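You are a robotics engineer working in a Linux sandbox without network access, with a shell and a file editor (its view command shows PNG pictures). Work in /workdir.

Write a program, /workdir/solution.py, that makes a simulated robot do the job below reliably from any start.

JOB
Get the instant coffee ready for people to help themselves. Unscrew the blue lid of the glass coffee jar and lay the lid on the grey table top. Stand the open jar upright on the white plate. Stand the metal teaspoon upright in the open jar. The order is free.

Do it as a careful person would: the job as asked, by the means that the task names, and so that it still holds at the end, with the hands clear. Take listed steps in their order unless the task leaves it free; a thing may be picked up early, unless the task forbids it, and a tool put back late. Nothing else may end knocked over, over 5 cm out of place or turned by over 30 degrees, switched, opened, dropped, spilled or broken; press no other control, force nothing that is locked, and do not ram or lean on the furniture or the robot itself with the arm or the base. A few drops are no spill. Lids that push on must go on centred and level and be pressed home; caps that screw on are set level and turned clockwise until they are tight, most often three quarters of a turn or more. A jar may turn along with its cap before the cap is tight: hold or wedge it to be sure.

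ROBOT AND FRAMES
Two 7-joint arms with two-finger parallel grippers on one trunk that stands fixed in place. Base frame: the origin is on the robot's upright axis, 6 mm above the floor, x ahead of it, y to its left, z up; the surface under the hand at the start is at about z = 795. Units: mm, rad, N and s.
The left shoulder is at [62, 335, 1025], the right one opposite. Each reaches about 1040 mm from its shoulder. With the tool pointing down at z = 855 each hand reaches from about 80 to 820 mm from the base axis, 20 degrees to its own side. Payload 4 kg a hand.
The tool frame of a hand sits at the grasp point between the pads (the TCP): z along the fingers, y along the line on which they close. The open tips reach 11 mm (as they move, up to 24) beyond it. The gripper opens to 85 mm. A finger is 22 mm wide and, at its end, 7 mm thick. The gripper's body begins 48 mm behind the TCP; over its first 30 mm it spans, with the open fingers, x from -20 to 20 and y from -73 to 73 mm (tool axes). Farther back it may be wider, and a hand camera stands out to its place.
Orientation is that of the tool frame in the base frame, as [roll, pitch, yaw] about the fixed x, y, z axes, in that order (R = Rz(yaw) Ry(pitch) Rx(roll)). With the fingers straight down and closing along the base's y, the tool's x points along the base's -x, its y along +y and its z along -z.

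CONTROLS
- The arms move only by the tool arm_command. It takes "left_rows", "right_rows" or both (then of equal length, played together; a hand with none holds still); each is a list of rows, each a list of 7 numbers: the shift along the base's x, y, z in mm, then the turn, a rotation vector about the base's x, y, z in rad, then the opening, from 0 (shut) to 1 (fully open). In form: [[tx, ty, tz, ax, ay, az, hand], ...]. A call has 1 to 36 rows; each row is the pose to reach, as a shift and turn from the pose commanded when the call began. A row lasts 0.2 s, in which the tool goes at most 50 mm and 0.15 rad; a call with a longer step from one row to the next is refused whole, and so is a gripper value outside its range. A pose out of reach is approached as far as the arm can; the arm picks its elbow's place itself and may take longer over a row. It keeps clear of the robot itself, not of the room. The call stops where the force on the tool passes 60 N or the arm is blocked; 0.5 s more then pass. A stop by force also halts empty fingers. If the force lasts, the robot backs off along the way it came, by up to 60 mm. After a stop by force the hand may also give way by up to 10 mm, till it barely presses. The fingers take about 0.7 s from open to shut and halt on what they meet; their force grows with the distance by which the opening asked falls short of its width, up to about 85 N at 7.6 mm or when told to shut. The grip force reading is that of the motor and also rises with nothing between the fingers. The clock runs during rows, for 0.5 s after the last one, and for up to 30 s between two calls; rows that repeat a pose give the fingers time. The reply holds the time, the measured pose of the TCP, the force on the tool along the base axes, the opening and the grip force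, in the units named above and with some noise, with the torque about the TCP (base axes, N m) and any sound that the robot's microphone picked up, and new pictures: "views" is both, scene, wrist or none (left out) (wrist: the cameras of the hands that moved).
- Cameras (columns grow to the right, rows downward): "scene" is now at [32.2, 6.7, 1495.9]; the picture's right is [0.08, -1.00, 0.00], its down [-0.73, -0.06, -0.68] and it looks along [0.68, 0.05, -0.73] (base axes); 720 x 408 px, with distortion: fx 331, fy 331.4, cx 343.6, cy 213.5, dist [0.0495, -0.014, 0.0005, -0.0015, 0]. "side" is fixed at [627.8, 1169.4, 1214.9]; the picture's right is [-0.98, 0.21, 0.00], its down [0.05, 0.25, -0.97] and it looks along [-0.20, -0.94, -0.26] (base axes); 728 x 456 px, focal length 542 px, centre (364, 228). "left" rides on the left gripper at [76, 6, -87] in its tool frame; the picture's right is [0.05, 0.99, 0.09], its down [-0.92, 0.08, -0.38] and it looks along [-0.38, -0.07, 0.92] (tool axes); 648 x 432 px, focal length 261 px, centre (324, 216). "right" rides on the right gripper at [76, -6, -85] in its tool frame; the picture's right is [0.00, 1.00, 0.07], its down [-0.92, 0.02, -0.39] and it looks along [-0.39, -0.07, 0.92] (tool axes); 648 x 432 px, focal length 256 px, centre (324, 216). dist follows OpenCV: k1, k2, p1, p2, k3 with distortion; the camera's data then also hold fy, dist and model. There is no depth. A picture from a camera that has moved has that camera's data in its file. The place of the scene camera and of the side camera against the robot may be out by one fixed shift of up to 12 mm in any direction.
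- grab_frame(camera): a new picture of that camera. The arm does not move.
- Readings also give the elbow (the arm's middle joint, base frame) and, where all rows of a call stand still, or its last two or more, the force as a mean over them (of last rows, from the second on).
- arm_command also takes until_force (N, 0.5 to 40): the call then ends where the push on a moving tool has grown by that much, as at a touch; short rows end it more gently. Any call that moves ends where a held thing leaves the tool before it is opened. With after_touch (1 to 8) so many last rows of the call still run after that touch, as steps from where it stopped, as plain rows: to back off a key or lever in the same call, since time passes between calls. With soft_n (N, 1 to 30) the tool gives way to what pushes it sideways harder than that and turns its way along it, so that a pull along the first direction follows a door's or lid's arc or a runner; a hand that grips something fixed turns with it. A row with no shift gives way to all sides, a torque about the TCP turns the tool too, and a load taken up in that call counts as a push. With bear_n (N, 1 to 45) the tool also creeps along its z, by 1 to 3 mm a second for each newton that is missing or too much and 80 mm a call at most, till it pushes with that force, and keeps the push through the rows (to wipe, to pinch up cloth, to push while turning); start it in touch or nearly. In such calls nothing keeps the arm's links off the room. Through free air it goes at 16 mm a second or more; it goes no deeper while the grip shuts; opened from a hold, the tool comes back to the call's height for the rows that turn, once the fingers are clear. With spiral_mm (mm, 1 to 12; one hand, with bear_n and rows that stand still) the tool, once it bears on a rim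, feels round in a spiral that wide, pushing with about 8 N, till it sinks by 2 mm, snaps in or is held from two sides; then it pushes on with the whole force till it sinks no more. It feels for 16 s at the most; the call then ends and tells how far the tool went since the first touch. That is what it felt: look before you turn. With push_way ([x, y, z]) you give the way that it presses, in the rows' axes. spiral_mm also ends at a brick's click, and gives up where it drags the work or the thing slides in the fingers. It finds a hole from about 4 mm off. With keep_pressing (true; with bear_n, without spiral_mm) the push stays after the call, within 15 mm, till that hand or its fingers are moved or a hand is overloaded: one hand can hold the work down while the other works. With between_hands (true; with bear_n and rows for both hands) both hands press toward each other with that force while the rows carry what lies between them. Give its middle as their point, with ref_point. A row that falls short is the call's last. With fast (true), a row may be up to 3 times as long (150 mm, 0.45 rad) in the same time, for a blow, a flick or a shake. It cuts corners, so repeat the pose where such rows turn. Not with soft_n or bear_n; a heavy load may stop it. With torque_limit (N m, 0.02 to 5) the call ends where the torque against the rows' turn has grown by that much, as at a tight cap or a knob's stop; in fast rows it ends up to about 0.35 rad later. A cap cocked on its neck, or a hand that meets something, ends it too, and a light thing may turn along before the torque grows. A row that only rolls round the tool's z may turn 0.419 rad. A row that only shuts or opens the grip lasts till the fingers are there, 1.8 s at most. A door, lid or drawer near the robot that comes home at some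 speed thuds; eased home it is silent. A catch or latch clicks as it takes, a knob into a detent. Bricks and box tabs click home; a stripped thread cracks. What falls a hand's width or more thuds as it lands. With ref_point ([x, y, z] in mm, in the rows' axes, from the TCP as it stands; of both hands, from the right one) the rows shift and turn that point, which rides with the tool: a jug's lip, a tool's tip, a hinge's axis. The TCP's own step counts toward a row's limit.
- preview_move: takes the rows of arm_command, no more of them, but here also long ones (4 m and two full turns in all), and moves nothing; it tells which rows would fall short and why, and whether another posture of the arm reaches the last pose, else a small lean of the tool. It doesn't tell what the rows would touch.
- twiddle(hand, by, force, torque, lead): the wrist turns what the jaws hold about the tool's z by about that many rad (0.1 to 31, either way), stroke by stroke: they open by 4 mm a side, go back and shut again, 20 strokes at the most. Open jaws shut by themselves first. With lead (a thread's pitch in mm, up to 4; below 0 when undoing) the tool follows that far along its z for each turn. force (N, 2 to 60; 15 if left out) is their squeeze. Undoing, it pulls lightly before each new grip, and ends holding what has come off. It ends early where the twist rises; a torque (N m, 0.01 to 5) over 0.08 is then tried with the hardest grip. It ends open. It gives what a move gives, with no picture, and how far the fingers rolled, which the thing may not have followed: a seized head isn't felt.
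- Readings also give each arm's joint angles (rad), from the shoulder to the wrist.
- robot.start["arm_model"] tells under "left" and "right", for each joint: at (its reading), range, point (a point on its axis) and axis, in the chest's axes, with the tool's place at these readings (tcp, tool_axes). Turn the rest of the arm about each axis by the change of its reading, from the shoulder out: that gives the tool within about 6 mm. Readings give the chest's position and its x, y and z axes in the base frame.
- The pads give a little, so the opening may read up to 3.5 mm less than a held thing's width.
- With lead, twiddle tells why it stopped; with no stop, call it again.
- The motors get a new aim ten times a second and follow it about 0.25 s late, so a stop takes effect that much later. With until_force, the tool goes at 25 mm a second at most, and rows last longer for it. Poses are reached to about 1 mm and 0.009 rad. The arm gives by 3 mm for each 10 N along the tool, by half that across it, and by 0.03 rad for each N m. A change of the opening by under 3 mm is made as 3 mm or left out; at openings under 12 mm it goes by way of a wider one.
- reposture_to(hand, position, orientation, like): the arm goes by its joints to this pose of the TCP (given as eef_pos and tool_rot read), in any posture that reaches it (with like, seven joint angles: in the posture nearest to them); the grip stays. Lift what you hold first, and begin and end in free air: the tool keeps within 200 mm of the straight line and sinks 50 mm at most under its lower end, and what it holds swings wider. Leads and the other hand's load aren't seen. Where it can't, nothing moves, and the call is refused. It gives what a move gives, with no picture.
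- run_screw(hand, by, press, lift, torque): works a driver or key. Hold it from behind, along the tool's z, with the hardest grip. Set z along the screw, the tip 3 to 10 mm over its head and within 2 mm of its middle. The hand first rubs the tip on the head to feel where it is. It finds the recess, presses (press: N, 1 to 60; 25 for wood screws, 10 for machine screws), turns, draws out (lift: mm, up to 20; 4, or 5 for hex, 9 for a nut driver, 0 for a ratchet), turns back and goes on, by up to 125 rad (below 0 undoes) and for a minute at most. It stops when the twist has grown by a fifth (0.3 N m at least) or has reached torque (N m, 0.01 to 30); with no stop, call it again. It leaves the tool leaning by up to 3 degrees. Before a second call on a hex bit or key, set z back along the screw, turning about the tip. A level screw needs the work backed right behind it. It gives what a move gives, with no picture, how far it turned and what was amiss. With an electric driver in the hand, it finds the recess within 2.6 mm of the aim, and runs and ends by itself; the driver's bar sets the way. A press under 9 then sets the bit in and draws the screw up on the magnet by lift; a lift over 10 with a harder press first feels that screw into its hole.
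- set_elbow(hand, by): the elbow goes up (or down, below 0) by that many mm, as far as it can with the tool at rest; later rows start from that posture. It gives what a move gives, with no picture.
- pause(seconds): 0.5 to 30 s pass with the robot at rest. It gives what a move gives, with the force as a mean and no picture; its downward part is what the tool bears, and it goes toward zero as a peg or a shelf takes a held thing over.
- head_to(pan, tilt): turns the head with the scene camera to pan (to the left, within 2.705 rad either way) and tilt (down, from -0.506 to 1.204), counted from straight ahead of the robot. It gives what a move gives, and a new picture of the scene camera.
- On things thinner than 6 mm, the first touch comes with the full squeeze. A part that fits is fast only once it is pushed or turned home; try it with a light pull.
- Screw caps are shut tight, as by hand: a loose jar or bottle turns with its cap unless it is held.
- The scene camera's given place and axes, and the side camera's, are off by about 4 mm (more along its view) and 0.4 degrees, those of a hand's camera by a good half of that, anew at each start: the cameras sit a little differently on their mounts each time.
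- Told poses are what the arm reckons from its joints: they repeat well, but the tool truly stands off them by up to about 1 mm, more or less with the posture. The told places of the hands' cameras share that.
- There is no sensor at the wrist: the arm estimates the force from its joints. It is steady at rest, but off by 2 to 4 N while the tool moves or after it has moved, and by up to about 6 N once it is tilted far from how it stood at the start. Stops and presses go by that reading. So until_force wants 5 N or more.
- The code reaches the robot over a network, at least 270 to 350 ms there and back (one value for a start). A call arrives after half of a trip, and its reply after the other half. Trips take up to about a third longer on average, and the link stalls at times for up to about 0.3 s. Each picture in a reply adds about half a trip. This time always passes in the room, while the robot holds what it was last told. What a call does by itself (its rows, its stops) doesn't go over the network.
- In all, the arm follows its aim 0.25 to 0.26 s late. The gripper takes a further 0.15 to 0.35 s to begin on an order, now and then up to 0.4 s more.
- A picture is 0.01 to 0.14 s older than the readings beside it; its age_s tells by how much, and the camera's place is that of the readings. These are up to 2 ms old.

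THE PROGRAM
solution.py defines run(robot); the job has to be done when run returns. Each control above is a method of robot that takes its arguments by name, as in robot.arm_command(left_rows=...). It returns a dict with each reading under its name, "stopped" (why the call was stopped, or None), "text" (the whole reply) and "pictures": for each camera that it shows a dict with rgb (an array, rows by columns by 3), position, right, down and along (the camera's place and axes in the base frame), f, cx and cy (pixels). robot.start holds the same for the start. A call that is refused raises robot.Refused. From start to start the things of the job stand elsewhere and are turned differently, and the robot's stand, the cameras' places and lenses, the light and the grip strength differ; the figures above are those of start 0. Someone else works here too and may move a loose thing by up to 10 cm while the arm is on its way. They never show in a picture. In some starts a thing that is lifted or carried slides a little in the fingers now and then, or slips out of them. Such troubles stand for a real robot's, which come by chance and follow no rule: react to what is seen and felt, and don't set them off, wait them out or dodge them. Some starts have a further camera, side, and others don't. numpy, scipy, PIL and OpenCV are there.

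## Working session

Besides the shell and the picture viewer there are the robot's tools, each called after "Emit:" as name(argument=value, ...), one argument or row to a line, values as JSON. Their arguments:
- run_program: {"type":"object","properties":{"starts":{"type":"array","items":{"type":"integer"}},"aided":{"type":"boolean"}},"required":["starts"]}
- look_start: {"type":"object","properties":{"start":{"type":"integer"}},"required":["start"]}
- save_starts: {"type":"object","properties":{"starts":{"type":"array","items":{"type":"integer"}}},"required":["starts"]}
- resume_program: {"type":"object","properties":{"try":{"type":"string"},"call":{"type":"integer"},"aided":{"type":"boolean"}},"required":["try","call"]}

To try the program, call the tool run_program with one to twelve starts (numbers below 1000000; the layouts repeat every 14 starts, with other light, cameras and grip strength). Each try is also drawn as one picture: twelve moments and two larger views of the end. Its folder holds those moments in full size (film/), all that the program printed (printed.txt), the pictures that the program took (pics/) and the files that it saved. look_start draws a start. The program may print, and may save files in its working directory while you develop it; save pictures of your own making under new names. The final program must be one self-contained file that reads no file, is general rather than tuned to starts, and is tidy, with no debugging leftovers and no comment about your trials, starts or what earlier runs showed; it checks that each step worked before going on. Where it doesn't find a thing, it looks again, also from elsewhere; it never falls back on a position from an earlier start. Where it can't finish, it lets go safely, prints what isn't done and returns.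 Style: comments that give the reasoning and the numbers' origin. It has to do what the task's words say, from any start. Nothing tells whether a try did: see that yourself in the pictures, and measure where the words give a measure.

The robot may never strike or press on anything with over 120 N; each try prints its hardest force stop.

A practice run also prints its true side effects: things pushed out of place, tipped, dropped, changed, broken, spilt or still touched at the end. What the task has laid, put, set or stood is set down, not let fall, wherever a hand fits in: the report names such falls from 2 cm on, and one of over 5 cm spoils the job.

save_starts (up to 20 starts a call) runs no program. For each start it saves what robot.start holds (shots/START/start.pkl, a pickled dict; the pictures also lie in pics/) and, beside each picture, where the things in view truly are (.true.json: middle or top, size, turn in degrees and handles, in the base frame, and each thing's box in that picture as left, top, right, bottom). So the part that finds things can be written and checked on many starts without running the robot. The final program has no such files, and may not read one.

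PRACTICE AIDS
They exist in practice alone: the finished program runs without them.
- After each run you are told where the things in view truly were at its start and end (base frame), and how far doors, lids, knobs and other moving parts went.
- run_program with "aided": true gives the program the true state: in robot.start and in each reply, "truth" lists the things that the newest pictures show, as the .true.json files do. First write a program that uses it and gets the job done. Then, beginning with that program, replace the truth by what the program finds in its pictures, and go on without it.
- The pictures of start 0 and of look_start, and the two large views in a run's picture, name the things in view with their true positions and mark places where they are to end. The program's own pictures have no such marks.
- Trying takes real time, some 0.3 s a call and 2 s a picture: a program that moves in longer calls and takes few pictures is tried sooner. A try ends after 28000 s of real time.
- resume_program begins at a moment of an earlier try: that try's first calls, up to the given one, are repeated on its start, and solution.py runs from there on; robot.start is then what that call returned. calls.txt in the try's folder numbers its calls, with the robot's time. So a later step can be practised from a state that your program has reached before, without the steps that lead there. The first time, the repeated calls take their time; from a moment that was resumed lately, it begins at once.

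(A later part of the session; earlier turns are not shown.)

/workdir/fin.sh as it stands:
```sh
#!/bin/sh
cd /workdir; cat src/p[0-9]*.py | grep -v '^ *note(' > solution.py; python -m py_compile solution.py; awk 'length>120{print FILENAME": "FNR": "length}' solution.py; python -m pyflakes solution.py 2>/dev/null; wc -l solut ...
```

```bash
cd /workdir && ./fin.sh && cp solution.py dev/final_059.py && cp -r src src_059 && diff dev/final_058.py solution.py; wc solution.py
```

```text
1793 solution.py
1455c1455
< def insertion(rig, hand, jar, spoon_in_tool):
---
> def insertion(rig, hand, jar, spoon_in_tool, play=20):
1459c1459
<     bowl goes deeper: it has 20 mm to the wall. The last pose draws the open fingers out again.
---
>     bowl goes deeper: it has 20 mm of play to the wall. The last step runs along the spoon.
1468c1468
<         poses.append(rig.leaning(hand, upright, min(0.55, 20 / max(depth, 1)), mouth))
---
>         poses.append(rig.leaning(hand, upright, min(0.55, play / max(depth, 1)), mouth))
1501,1503c1501,1504
<     """The least angle between fingers and handle with which the hand reaches into the jar; or None."""
<     return next((angle for angle in (0, 0.1, 0.2, 0.3, 0.4)
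<                  if insertion(rig, hand, scene.jar + 8 * rig.outward(hand, scene.jar),
---
>     """The least angle between fingers and handle with which the hand reaches into the jar; or None.
>     If possible, 25 mm of reach stay in reserve for a spoon that swings between the pads."""
>     return next((angle for reserve in (25, 8) for angle in np.arange(0, 0.41, 0.05)
>                  if insertion(rig, hand, scene.jar + reserve * rig.outward(hand, scene.jar),
1680,1683c1681,1685
<         poses = insertion(rig, hand, scene.jar, rig.loads[hand][1]) if rig.holder("spoon") else None
<         if poses is None:
<             raise Setback("the spoon cannot be brought over the jar")
<         return poses
---
>         for play in (20, 25, 30):  # past 20 the bowl brushes the wall, which swings it back a little
>             poses = rig.holder("spoon") and insertion(rig, hand, scene.jar, rig.loads[hand][1], play)
>             if poses:
>                 return poses
>         raise Setback("the spoon cannot be brought over the jar")
 1793 11978 92472 solution.py
```

Emit:
run_program(
  starts=[129,130,131,132,133,134,135,136,137,138,139,140],
)

```text
start 129: the program ran to its end; ended at 428 s after 156 calls; force stops 0; side effects: none; picture: runs/059_start129/film.png
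truly, at the start (base frame, mm): coffee jar middle [490.0, 115.0, 883.0], turned 179.0 degrees; sorting table top top [542.0, -1.0, 801.0], turned 85.0 degrees; side plate middle [325.0, -136.0, 811.0], turned -96.0 degrees; teaspoon middle [304.0, 31.0, 808.0], turned 53.0 degrees; lid middle [490.0, 115.0, 955.0], turned -124.0 degrees
truly, at the end (base frame, mm): coffee jar middle [328.0, -130.0, 889.0], turned 151.0 degrees; sorting table top top [542.0, -1.0, 801.0], turned 85.0 degrees; side plate middle [325.0, -136.0, 811.0], turned -96.0 degrees; teaspoon middle [326.0, -124.0, 895.0], turned 94.0 degrees; mug middle [421.0, 503.0, 849.0], turned 65.0 degrees; circular middle [627.0, -410.0, 801.0], its own corners [[763.0, -523.0, 801.0], [770.0, -307.0, 801.0], [491.0, -297.0, 801.0], [484.0, -513.0, 801.0]], 100% lying open; lid middle [361.0, -313.0, 814.0], turned -119.0 degrees; blank paper block middle [692.0, 455.0, 816.0], turned 85.0 degrees
Setback: the fingers missed the spoon
Done: the lid lies on the table, and the jar stands on the plate with the spoon in it.

start 130: the program ran to its end; ended at 352 s after 134 calls; force stops 0; side effects: none; picture: runs/059_start130/film.png
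truly, at the start (base frame, mm): coffee jar middle [678.0, -154.0, 889.0], turned -7.0 degrees; sorting table top top [457.0, -55.0, 808.0], turned -91.0 degrees; side plate middle [663.0, 181.0, 818.0], turned -128.0 degrees; teaspoon middle [531.0, -125.0, 815.0], turned 70.0 degrees; original contract middle [354.0, -268.0, 810.0], turned -72.0 degrees; lid middle [678.0, -154.0, 962.0], turned 10.0 degrees; requisition form middle [339.0, 77.0, 808.0], its own corners [[210.0, 197.0, 808.0], [191.0, -19.0, 808.0], [469.0, -43.0, 808.0], [488.0, 172.0, 808.0]], 100% lying open; blank paper block middle [318.0, -520.0, 823.0], turned -82.0 degrees
truly, at the end (base frame, mm): coffee jar middle [660.0, 177.0, 896.0], turned -1.0 degrees; sorting table top top [457.0, -55.0, 808.0], turned -91.0 degrees; side plate middle [663.0, 181.0, 818.0], turned -128.0 degrees; teaspoon middle [656.0, 172.0, 898.0], turned -70.0 degrees; mug middle [598.0, -566.0, 855.0], turned -135.0 degrees; lid middle [603.0, 348.0, 821.0], turned -38.0 degrees; blank paper block middle [318.0, -520.0, 823.0], turned -82.0 degrees; circular middle [344.0, 347.0, 808.0], its own corners [[201.0, 450.0, 808.0], [208.0, 234.0, 808.0], [487.0, 244.0, 808.0], [479.0, 460.0, 808.0]], 100% lying open; original contract middle [354.0, -268.0, 810.0], turned -72.0 degrees
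Done: the lid lies on the table, and the jar stands on the plate with the spoon in it.

start 131: the program ran to its end; ended at 356 s after 134 calls; force stops 0; side effects: none; picture: runs/059_start131/film.png
truly, at the start (base frame, mm): coffee jar middle [436.0, 226.0, 881.0], turned 20.0 degrees; sorting table top top [597.0, -17.0, 799.0], turned 87.0 degrees; side plate middle [430.0, -225.0, 809.0], turned 99.0 degrees; teaspoon middle [413.0, 70.0, 806.0], turned 104.0 degrees; lid middle [436.0, 226.0, 954.0], turned 108.0 degrees; mug middle [433.0, 394.0, 847.0], turned 81.0 degrees
truly, at the end (base frame, mm): coffee jar middle [431.0, -228.0, 887.0], turned 11.0 degrees; sorting table top top [597.0, -17.0, 799.0], turned 87.0 degrees; side plate middle [430.0, -225.0, 809.0], turned 99.0 degrees; teaspoon middle [433.0, -226.0, 889.0], turned 131.0 degrees; mug middle [433.0, 394.0, 847.0], turned 81.0 degrees; circular middle [697.0, -423.0, 800.0], its own corners [[836.0, -530.0, 799.0], [836.0, -314.0, 800.0], [557.0, -315.0, 799.0], [557.0, -531.0, 799.0]], 100% lying open
Done: the lid lies on the table, and the jar stands on the plate with the spoon in it.

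start 132: the program ran to its end; ended at 391 s after 139 calls; force stops 0; side effects: none; picture: runs/059_start132/film.png
truly, at the start (base frame, mm): coffee jar middle [743.0, -48.0, 889.0], turned -55.0 degrees; sorting table top top [529.0, 14.0, 808.0], turned -93.0 degrees; side plate middle [748.0, 311.0, 817.0], turned -140.0 degrees; teaspoon middle [665.0, -260.0, 815.0], turned -125.0 degrees; requisition form middle [415.0, 150.0, 808.0], its own corners [[290.0, 274.0, 808.0], [264.0, 59.0, 808.0], [541.0, 26.0, 808.0], [567.0, 241.0, 808.0]], 100% lying open; original contract middle [405.0, -110.0, 809.0], turned -94.0 degrees; blank paper block middle [386.0, -443.0, 822.0], turned -93.0 degrees; circular middle [429.0, 420.0, 808.0], its own corners [[289.0, 527.0, 808.0], [290.0, 311.0, 808.0], [569.0, 312.0, 808.0], [568.0, 528.0, 808.0]], 100% lying open; lid middle [743.0, -48.0, 962.0], turned -2.0 degrees
truly, at the end (base frame, mm): coffee jar middle [749.0, 312.0, 895.0], turned -38.0 degrees; sorting table top top [529.0, 14.0, 808.0], turned -93.0 degrees; side plate middle [748.0, 311.0, 817.0], turned -140.0 degrees; teaspoon middle [751.0, 309.0, 900.0], turned -31.0 degrees; mug middle [657.0, -447.0, 855.0], turned -36.0 degrees; blank paper block middle [386.0, -443.0, 822.0], turned -93.0 degrees; circular middle [429.0, 420.0, 808.0], its own corners [[289.0, 527.0, 808.0], [290.0, 311.0, 808.0], [569.0, 312.0, 808.0], [568.0, 528.0, 808.0]], 100% lying open
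Done: the lid lies on the table, and the jar stands on the plate with the spoon in it.

start 133: the program ran to its end; ended at 374 s after 133 calls; force stops 0; side effects: none; picture: runs/059_start133/film.png
truly, at the start (base frame, mm): coffee jar middle [638.0, -32.0, 882.0], turned -80.0 degrees; sorting table top top [543.0, -26.0, 800.0], turned -89.0 degrees; side plate middle [746.0, 177.0, 810.0], turned 36.0 degrees; teaspoon middle [661.0, -301.0, 807.0], turned 8.0 degrees; original contract middle [427.0, -230.0, 802.0], turned -87.0 degrees; lid middle [638.0, -32.0, 954.0], turned -39.0 degrees; requisition form middle [421.0, 102.0, 800.0], its own corners [[288.0, 217.0, 800.0], [276.0, 2.0, 800.0], [555.0, -13.0, 800.0], [566.0, 203.0, 800.0]], 100% lying open; blank paper block middle [426.0, -491.0, 815.0], turned -98.0 degrees
truly, at the end (base frame, mm): coffee jar middle [745.0, 179.0, 888.0], turned -55.0 degrees; sorting table top top [543.0, -26.0, 800.0], turned -89.0 degrees; side plate middle [746.0, 177.0, 810.0], turned 36.0 degrees; teaspoon middle [748.0, 175.0, 889.0], turned -54.0 degrees; blank paper block middle [426.0, -491.0, 815.0], turned -98.0 degrees; circular middle [417.0, 372.0, 800.0], its own corners [[270.0, 470.0, 800.0], [285.0, 255.0, 800.0], [563.0, 274.0, 800.0], [548.0, 490.0, 800.0]], 100% lying open; mug middle [712.0, -493.0, 848.0], turned -148.0 degrees
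Done: the lid lies on the table, and the jar stands on the plate with the spoon in it.

start 134: the program ran to its end; ended at 838 s after 316 calls; force stops 0; side effects: none; picture: runs/059_start134/film.png
truly, at the start (base frame, mm): coffee jar middle [757.0, -219.0, 872.0], turned -164.0 degrees; sorting table top top [496.0, -26.0, 790.0], turned -94.0 degrees; side plate middle [691.0, -9.0, 800.0], turned -67.0 degrees; teaspoon middle [599.0, -363.0, 797.0], turned 166.0 degrees; original contract middle [365.0, -164.0, 792.0], turned -91.0 degrees; requisition form middle [384.0, 111.0, 791.0], its own corners [[260.0, 237.0, 791.0], [231.0, 23.0, 791.0], [508.0, -14.0, 791.0], [536.0, 200.0, 791.0]], 100% lying open; blank paper block middle [342.0, -459.0, 805.0], turned -90.0 degrees; lid middle [757.0, -219.0, 944.0], turned -164.0 degrees
truly, at the end (base frame, mm): coffee jar middle [690.0, -20.0, 878.0], turned -141.0 degrees; sorting table top top [496.0, -26.0, 790.0], turned -94.0 degrees; side plate middle [694.0, -9.0, 800.0], turned -64.0 degrees; teaspoon middle [689.0, -16.0, 877.0], turned 43.0 degrees; mug middle [637.0, -476.0, 838.0], turned -144.0 degrees; blank paper block middle [342.0, -459.0, 805.0], turned -90.0 degrees; circular middle [401.0, 381.0, 791.0], its own corners [[262.0, 490.0, 791.0], [260.0, 274.0, 791.0], [539.0, 271.0, 791.0], [541.0, 487.0, 791.0]], 100% lying open
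Setback: stopped (right hand): the held thing left the tool; the commanded pose is now the measured one
Setback: stopped in row 5 (left hand): the held thing left the tool; the commanded pose is now the measured one
Setback: the fingers missed the spoon
Setback: the fingers missed the spoon
Setback: the spoon could not be passed on as it was held
Done: the lid lies on the table, and the jar stands on the plate with the spoon in it.

start 135: the program ran to its end; ended at 459 s after 165 calls; force stops 0; side effects: none; picture: runs/059_start135/film.png
truly, at the start (base frame, mm): coffee jar middle [632.0, -65.0, 872.0], turned -165.0 degrees; sorting table top top [454.0, -9.0, 790.0], turned -91.0 degrees; side plate middle [646.0, 331.0, 800.0], turned -25.0 degrees; teaspoon middle [601.0, -222.0, 797.0], turned 165.0 degrees; requisition form middle [336.0, 123.0, 790.0], its own corners [[206.0, 242.0, 790.0], [188.0, 27.0, 790.0], [466.0, 4.0, 790.0], [484.0, 219.0, 790.0]], 100% lying open; lid middle [632.0, -65.0, 944.0], turned -85.0 degrees; circular middle [340.0, 393.0, 790.0], its own corners [[196.0, 496.0, 790.0], [204.0, 280.0, 790.0], [483.0, 290.0, 790.0], [475.0, 506.0, 790.0]], 100% lying open; original contract middle [405.0, -151.0, 792.0], turned -97.0 degrees
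truly, at the end (base frame, mm): coffee jar middle [649.0, 330.0, 878.0], turned -139.0 degrees; sorting table top top [454.0, -9.0, 790.0], turned -91.0 degrees; side plate middle [646.0, 331.0, 800.0], turned -25.0 degrees; teaspoon middle [650.0, 323.0, 881.0], turned -81.0 degrees; blank paper block middle [378.0, -471.0, 805.0], turned -89.0 degrees; mug middle [665.0, -424.0, 838.0], turned -136.0 degrees; lid middle [592.0, -311.0, 803.0], turned -42.0 degrees; circular middle [340.0, 393.0, 790.0], its own corners [[196.0, 496.0, 790.0], [204.0, 280.0, 790.0], [483.0, 290.0, 790.0], [475.0, 506.0, 790.0]], 100% lying open
Setback: the fingers missed the spoon
Done: the lid lies on the table, and the jar stands on the plate with the spoon in it.

start 136: the program ran to its end; ended at 456 s after 167 calls; force stops 0; side effects: none; picture: runs/059_start136/film.png
truly, at the start (base frame, mm): coffee jar middle [724.0, -105.0, 881.0], turned 75.0 degrees; sorting table top top [621.0, -125.0, 800.0], turned -85.0 degrees; side plate middle [751.0, 166.0, 809.0], turned 43.0 degrees; teaspoon middle [849.0, -149.0, 807.0], turned -95.0 degrees; lid middle [724.0, -105.0, 953.0], turned 75.0 degrees; original contract middle [608.0, -311.0, 801.0], turned -90.0 degrees; requisition form middle [490.0, -7.0, 800.0], its own corners [[348.0, 98.0, 800.0], [353.0, -118.0, 800.0], [632.0, -111.0, 800.0], [627.0, 104.0, 800.0]], 100% lying open; circular middle [465.0, 262.0, 800.0], its own corners [[312.0, 349.0, 800.0], [343.0, 135.0, 800.0], [619.0, 175.0, 800.0], [588.0, 389.0, 800.0]], 100% lying open
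truly, at the end (base frame, mm): coffee jar middle [750.0, 168.0, 887.0], turned 57.0 degrees; sorting table top top [621.0, -125.0, 800.0], turned -85.0 degrees; side plate middle [751.0, 166.0, 809.0], turned 43.0 degrees; teaspoon middle [747.0, 167.0, 891.0], turned -60.0 degrees; blank paper block middle [594.0, -572.0, 814.0], turned -94.0 degrees; lid middle [659.0, 321.0, 812.0], turned 43.0 degrees; original contract middle [608.0, -311.0, 801.0], turned -90.0 degrees; circular middle [465.0, 262.0, 800.0], its own corners [[312.0, 349.0, 800.0], [343.0, 135.0, 800.0], [619.0, 175.0, 800.0], [588.0, 389.0, 800.0]], 100% lying open
Setback: stopped (right hand): the held thing left the tool; the commanded pose is now the measured one
Done: the lid lies on the table, and the jar stands on the plate with the spoon in it.

start 137: the program ran to its end; ended at 646 s after 245 calls; force stops 0; side effects: none; picture: runs/059_start137/film.png
truly, at the start (base frame, mm): coffee jar middle [713.0, 47.0, 878.0], turned -147.0 degrees; sorting table top top [492.0, 92.0, 796.0], turned -85.0 degrees; side plate middle [627.0, 460.0, 806.0], turned -12.0 degrees; teaspoon middle [762.0, -126.0, 803.0], turned -53.0 degrees; requisition form middle [361.0, 210.0, 797.0], its own corners [[219.0, 315.0, 797.0], [224.0, 99.0, 797.0], [503.0, 106.0, 797.0], [498.0, 322.0, 797.0]], 100% lying open; lid middle [713.0, 47.0, 950.0], turned -128.0 degrees; original contract middle [494.0, -38.0, 798.0], turned -79.0 degrees; circular middle [335.0, 479.0, 797.0], its own corners [[182.0, 566.0, 797.0], [213.0, 352.0, 797.0], [489.0, 393.0, 797.0], [458.0, 606.0, 797.0]], 100% lying open
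truly, at the end (base frame, mm): coffee jar middle [624.0, 465.0, 884.0], turned -113.0 degrees; sorting table top top [492.0, 92.0, 796.0], turned -85.0 degrees; side plate middle [627.0, 460.0, 806.0], turned -12.0 degrees; teaspoon middle [621.0, 456.0, 886.0], turned -102.0 degrees; blank paper block middle [515.0, -310.0, 811.0], turned -78.0 degrees; circular middle [335.0, 479.0, 797.0], its own corners [[182.0, 566.0, 797.0], [213.0, 352.0, 797.0], [489.0, 393.0, 797.0], [458.0, 606.0, 797.0]], 100% lying open
Setback: stopped (left hand): the held thing left the tool; the commanded pose is now the measured one
Setback: stopped in row 5 (right hand): the held thing left the tool; the commanded pose is now the measured one
Setback: stopped (right hand): the held thing left the tool; the commanded pose is now the measured one
Done: the lid lies on the table, and the jar stands on the plate with the spoon in it.

start 138: the program ran to its end; ended at 628 s after 229 calls; force stops 0; side effects: none; picture: runs/059_start138/film.png
truly, at the start (base frame, mm): coffee jar middle [724.0, -82.0, 877.0], turned -116.0 degrees; sorting table top top [610.0, -96.0, 796.0], turned -97.0 degrees; side plate middle [804.0, 267.0, 806.0], turned 74.0 degrees; teaspoon middle [770.0, -281.0, 803.0], turned 128.0 degrees; lid middle [724.0, -82.0, 950.0], turned -72.0 degrees; original contract middle [508.0, -266.0, 798.0], turned -118.0 degrees; requisition form middle [507.0, 47.0, 796.0], its own corners [[391.0, 180.0, 796.0], [349.0, -32.0, 796.0], [623.0, -85.0, 796.0], [665.0, 127.0, 796.0]], 100% lying open; circular middle [540.0, 315.0, 796.0], its own corners [[408.0, 433.0, 796.0], [393.0, 217.0, 796.0], [672.0, 198.0, 796.0], [687.0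, 413.0, 796.0]], 100% lying open
truly, at the end (base frame, mm): coffee jar middle [804.0, 263.0, 883.0], turned -84.0 degrees; sorting table top top [610.0, -96.0, 796.0], turned -97.0 degrees; side plate middle [804.0, 267.0, 806.0], turned 74.0 degrees; teaspoon middle [807.0, 261.0, 888.0], turned -46.0 degrees; blank paper block middle [418.0, -545.0, 811.0], turned -98.0 degrees; circular middle [540.0, 315.0, 796.0], its own corners [[408.0, 433.0, 796.0], [393.0, 217.0, 796.0], [672.0, 198.0, 796.0], [687.0, 413.0, 796.0]], 100% lying open; original contract middle [508.0, -266.0, 798.0], turned -118.0 degrees; mug middle [713.0, -593.0, 843.0], turned -46.0 degrees
Setback: the jar is not where it was
Setback: the lid is not where it was
Setback: the jar is not where it was
Done: the lid lies on the table, and the jar stands on the plate with the spoon in it.

start 139: the program ran to its end; ended at 414 s after 143 calls; force stops 0; side effects: none; picture: runs/059_start139/film.png
truly, at the start (base frame, mm): coffee jar middle [684.0, -80.0, 883.0], turned -60.0 degrees; sorting table top top [513.0, 0.0, 801.0], turned -94.0 degrees; side plate middle [717.0, 375.0, 811.0], turned 169.0 degrees; teaspoon middle [603.0, -205.0, 808.0], turned 82.0 degrees; requisition form middle [404.0, 139.0, 802.0], its own corners [[282.0, 266.0, 802.0], [250.0, 53.0, 802.0], [526.0, 12.0, 802.0], [558.0, 225.0, 802.0]], 100% lying open; original contract middle [422.0, -108.0, 803.0], turned -95.0 degrees; lid middle [684.0, -80.0, 955.0], turned -46.0 degrees
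truly, at the end (base frame, mm): coffee jar middle [718.0, 371.0, 889.0], turned -33.0 degrees; sorting table top top [513.0, 0.0, 801.0], turned -94.0 degrees; side plate middle [717.0, 375.0, 811.0], turned 169.0 degrees; teaspoon middle [720.0, 375.0, 893.0], turned -90.0 degrees; blank paper block middle [380.0, -446.0, 816.0], turned -101.0 degrees; circular middle [425.0, 408.0, 802.0], its own corners [[288.0, 520.0, 802.0], [283.0, 304.0, 802.0], [562.0, 297.0, 802.0], [567.0, 512.0, 802.0]], 100% lying open; mug middle [717.0, -366.0, 849.0], turned -90.0 degrees
Done: the lid lies on the table, and the jar stands on the plate with the spoon in it.

start 140: the program ran to its end; ended at 1513 s after 567 calls; force stops 0; side effects: none; picture: runs/059_start140/film.png
truly, at the start (base frame, mm): coffee jar middle [738.0, 64.0, 876.0], turned -178.0 degrees; sorting table top top [524.0, 60.0, 795.0], turned -85.0 degrees; side plate middle [694.0, 361.0, 804.0], turned 163.0 degrees; teaspoon middle [661.0, -61.0, 802.0], turned 92.0 degrees; original contract middle [461.0, -126.0, 796.0], turned -76.0 degrees; requisition form middle [394.0, 180.0, 795.0], its own corners [[253.0, 287.0, 795.0], [255.0, 71.0, 795.0], [534.0, 74.0, 795.0], [532.0, 290.0, 795.0]], 100% lying open
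truly, at the end (base frame, mm): coffee jar middle [699.0, 357.0, 882.0], turned -161.0 degrees; sorting table top top [524.0, 60.0, 795.0], turned -85.0 degrees; side plate middle [694.0, 361.0, 804.0], turned 163.0 degrees; teaspoon middle [703.0, 351.0, 888.0], turned -138.0 degrees; blank paper block middle [422.0, -409.0, 809.0], turned -89.0 degrees; circular middle [372.0, 449.0, 795.0], its own corners [[220.0, 538.0, 795.0], [248.0, 324.0, 795.0], [525.0, 361.0, 795.0], [496.0, 575.0, 795.0]], 100% lying open; mug middle [681.0, -306.0, 842.0], turned -92.0 degrees
Setback: the jar has been moved
Setback: the jar has been moved
Setback: the jar has been moved
Setback: the jar has been moved
Setback: the jar has been moved
Setback: the jar has been moved
Setback: the jar has been moved
Setback: the jar is not where it was
Setback: the jar has been moved
Setback: the jar has been moved
Setback: the jar has been moved
Setback: the jar has been moved
Setback: the jar has been moved
Setback: the jar has been moved
Setback: the jar has been moved
Setback: the jar has been moved
Done: the lid lies on the table, and the jar stands on the plate with the spoon in it.
```

```bash
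cd /workdir && python dev/ends.py 059; cat dev/ends.py; cat dev/seq.py; cat dev/plain.py
```

```text
import cv2,glob,sys,numpy as np
ims=[]
for d in sorted(glob.glob(f'/workdir/runs/{sys.argv[1]}_start*')):
    f=sorted(glob.glob(d+'/pics/*scene.png'))[-1]; im=cv2.imread(f); h,w=im.shape[:2]
    im=cv2.resize(im[int(h*.1):int(h*.8),int(w*.17):int(w*.83)],(470,282),interpolation=cv2.INTER_AREA)
    cv2.putText(im,d.split('_')[-1],(3,14),0,.5,(0,0,255),2); ims.append(im)
while len(ims)%3: ims.append(ims[0]*0)
cv2.imwrite('/tmp/a.png',np.vstack([np.hstack(ims[i:i+3]) for i in range(0,len(ims),3)]))
import sys,glob,re
for d in sorted(glob.glob(f'/workdir/runs/{sys.argv[1]}_start*')):
    if len(sys.argv)>2 and d.split('start')[-1] not in sys.argv[2:]: continue
    s=''.join({'reposture_to':'r','grab_frame':'p','arm_command':'a','twiddle':'T','head_to':'h'}.get(l.split()[-1],'?') for l in open(d+'/calls.txt'))
    s=re.sub(r'(?:[ra]*?r[ra]*pp){0}r+pp[ra]+pp[ra]+pp[ra]+ppp',' [S] ',s)
    print(d[-2:],re.sub(r'(.)\1{2,}',lambda m:f'{m[1]}{len(m[0])}',s))
# views of a try of the final build, from its pictures alone
exec(open('/workdir/dev/rep.py').read())
import json
ST=pickle.load(open('/workdir/shots/0/start.pkl','rb')); ARMS={h:Arm(ST,h) for h in SIDE}
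class Plain:
    def __init__(s,name):
        s.name=name; s.F=[f for f in sorted(glob.glob(f'/workdir/runs/{name}/pics/*.png')) if not os.path.basename(f).startswith(('000','001'))]
        s.ends=[i for i,f in enumerate(s.F) if 'scene' in f]; s.mount={}; s.err={}
        for j,h in enumerate(SIDE):
            s.mount[h]=np.linalg.solve(s.campose(2+j),stand_pose(h,STANDS[1]))
            s.err[h]=camera_error([(s.pic(i),s.tool(i)) for i in range(j,8,2)])
        s.close=[i for i in range(len(s.F)) if not any(e-8<=i<=e for e in s.ends)]
    def cam(s,i): return s.F[i].split('_')[-1][:-4]
    def meta(s,i): p=json.load(open(s.F[i][:-4]+'.json')); p['position']=np.array(p['position']); return p
    def pic(s,i): return dict(s.meta(i),rgb=cv2.imread(s.F[i])[...,::-1].copy())
    def campose(s,i): p=s.meta(i); return make_pose(p['position'],p['along'],np.array(p['right']))
    def tool(s,i): return s.campose(i)@s.mount[s.cam(i)]
    def parts(s,i):
        q=ARMS[s.cam(i)].solve(s.tool(i),any_roll=True)
        return [placed(s.tool(i),p) for p in hand_parts(85)] if q is None else ARMS[s.cam(i)].parts(q,hand_parts(85))
    def view(s,i):
        p=s.pic(i); e=next((e for e in s.ends if e-8<=i<=e),None)
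        K=[i] if e is None else [e-8+2*min((i-e+8)//2,3)+j for j in(0,1)]
        return View(p,[q for k in K for q in s.parts(k) if np.linalg.norm(q.mean(0)-p['position'])>40], 0 if i==e else s.tool(i)[:3,:3]@s.err[s.cam(i)])
    def survey(s,k): V=[s.view(i) for i in range(s.ends[k]-8,s.ends[k]+1)]; return V[:-1],V[-1]
    crop=Rec.crop
```

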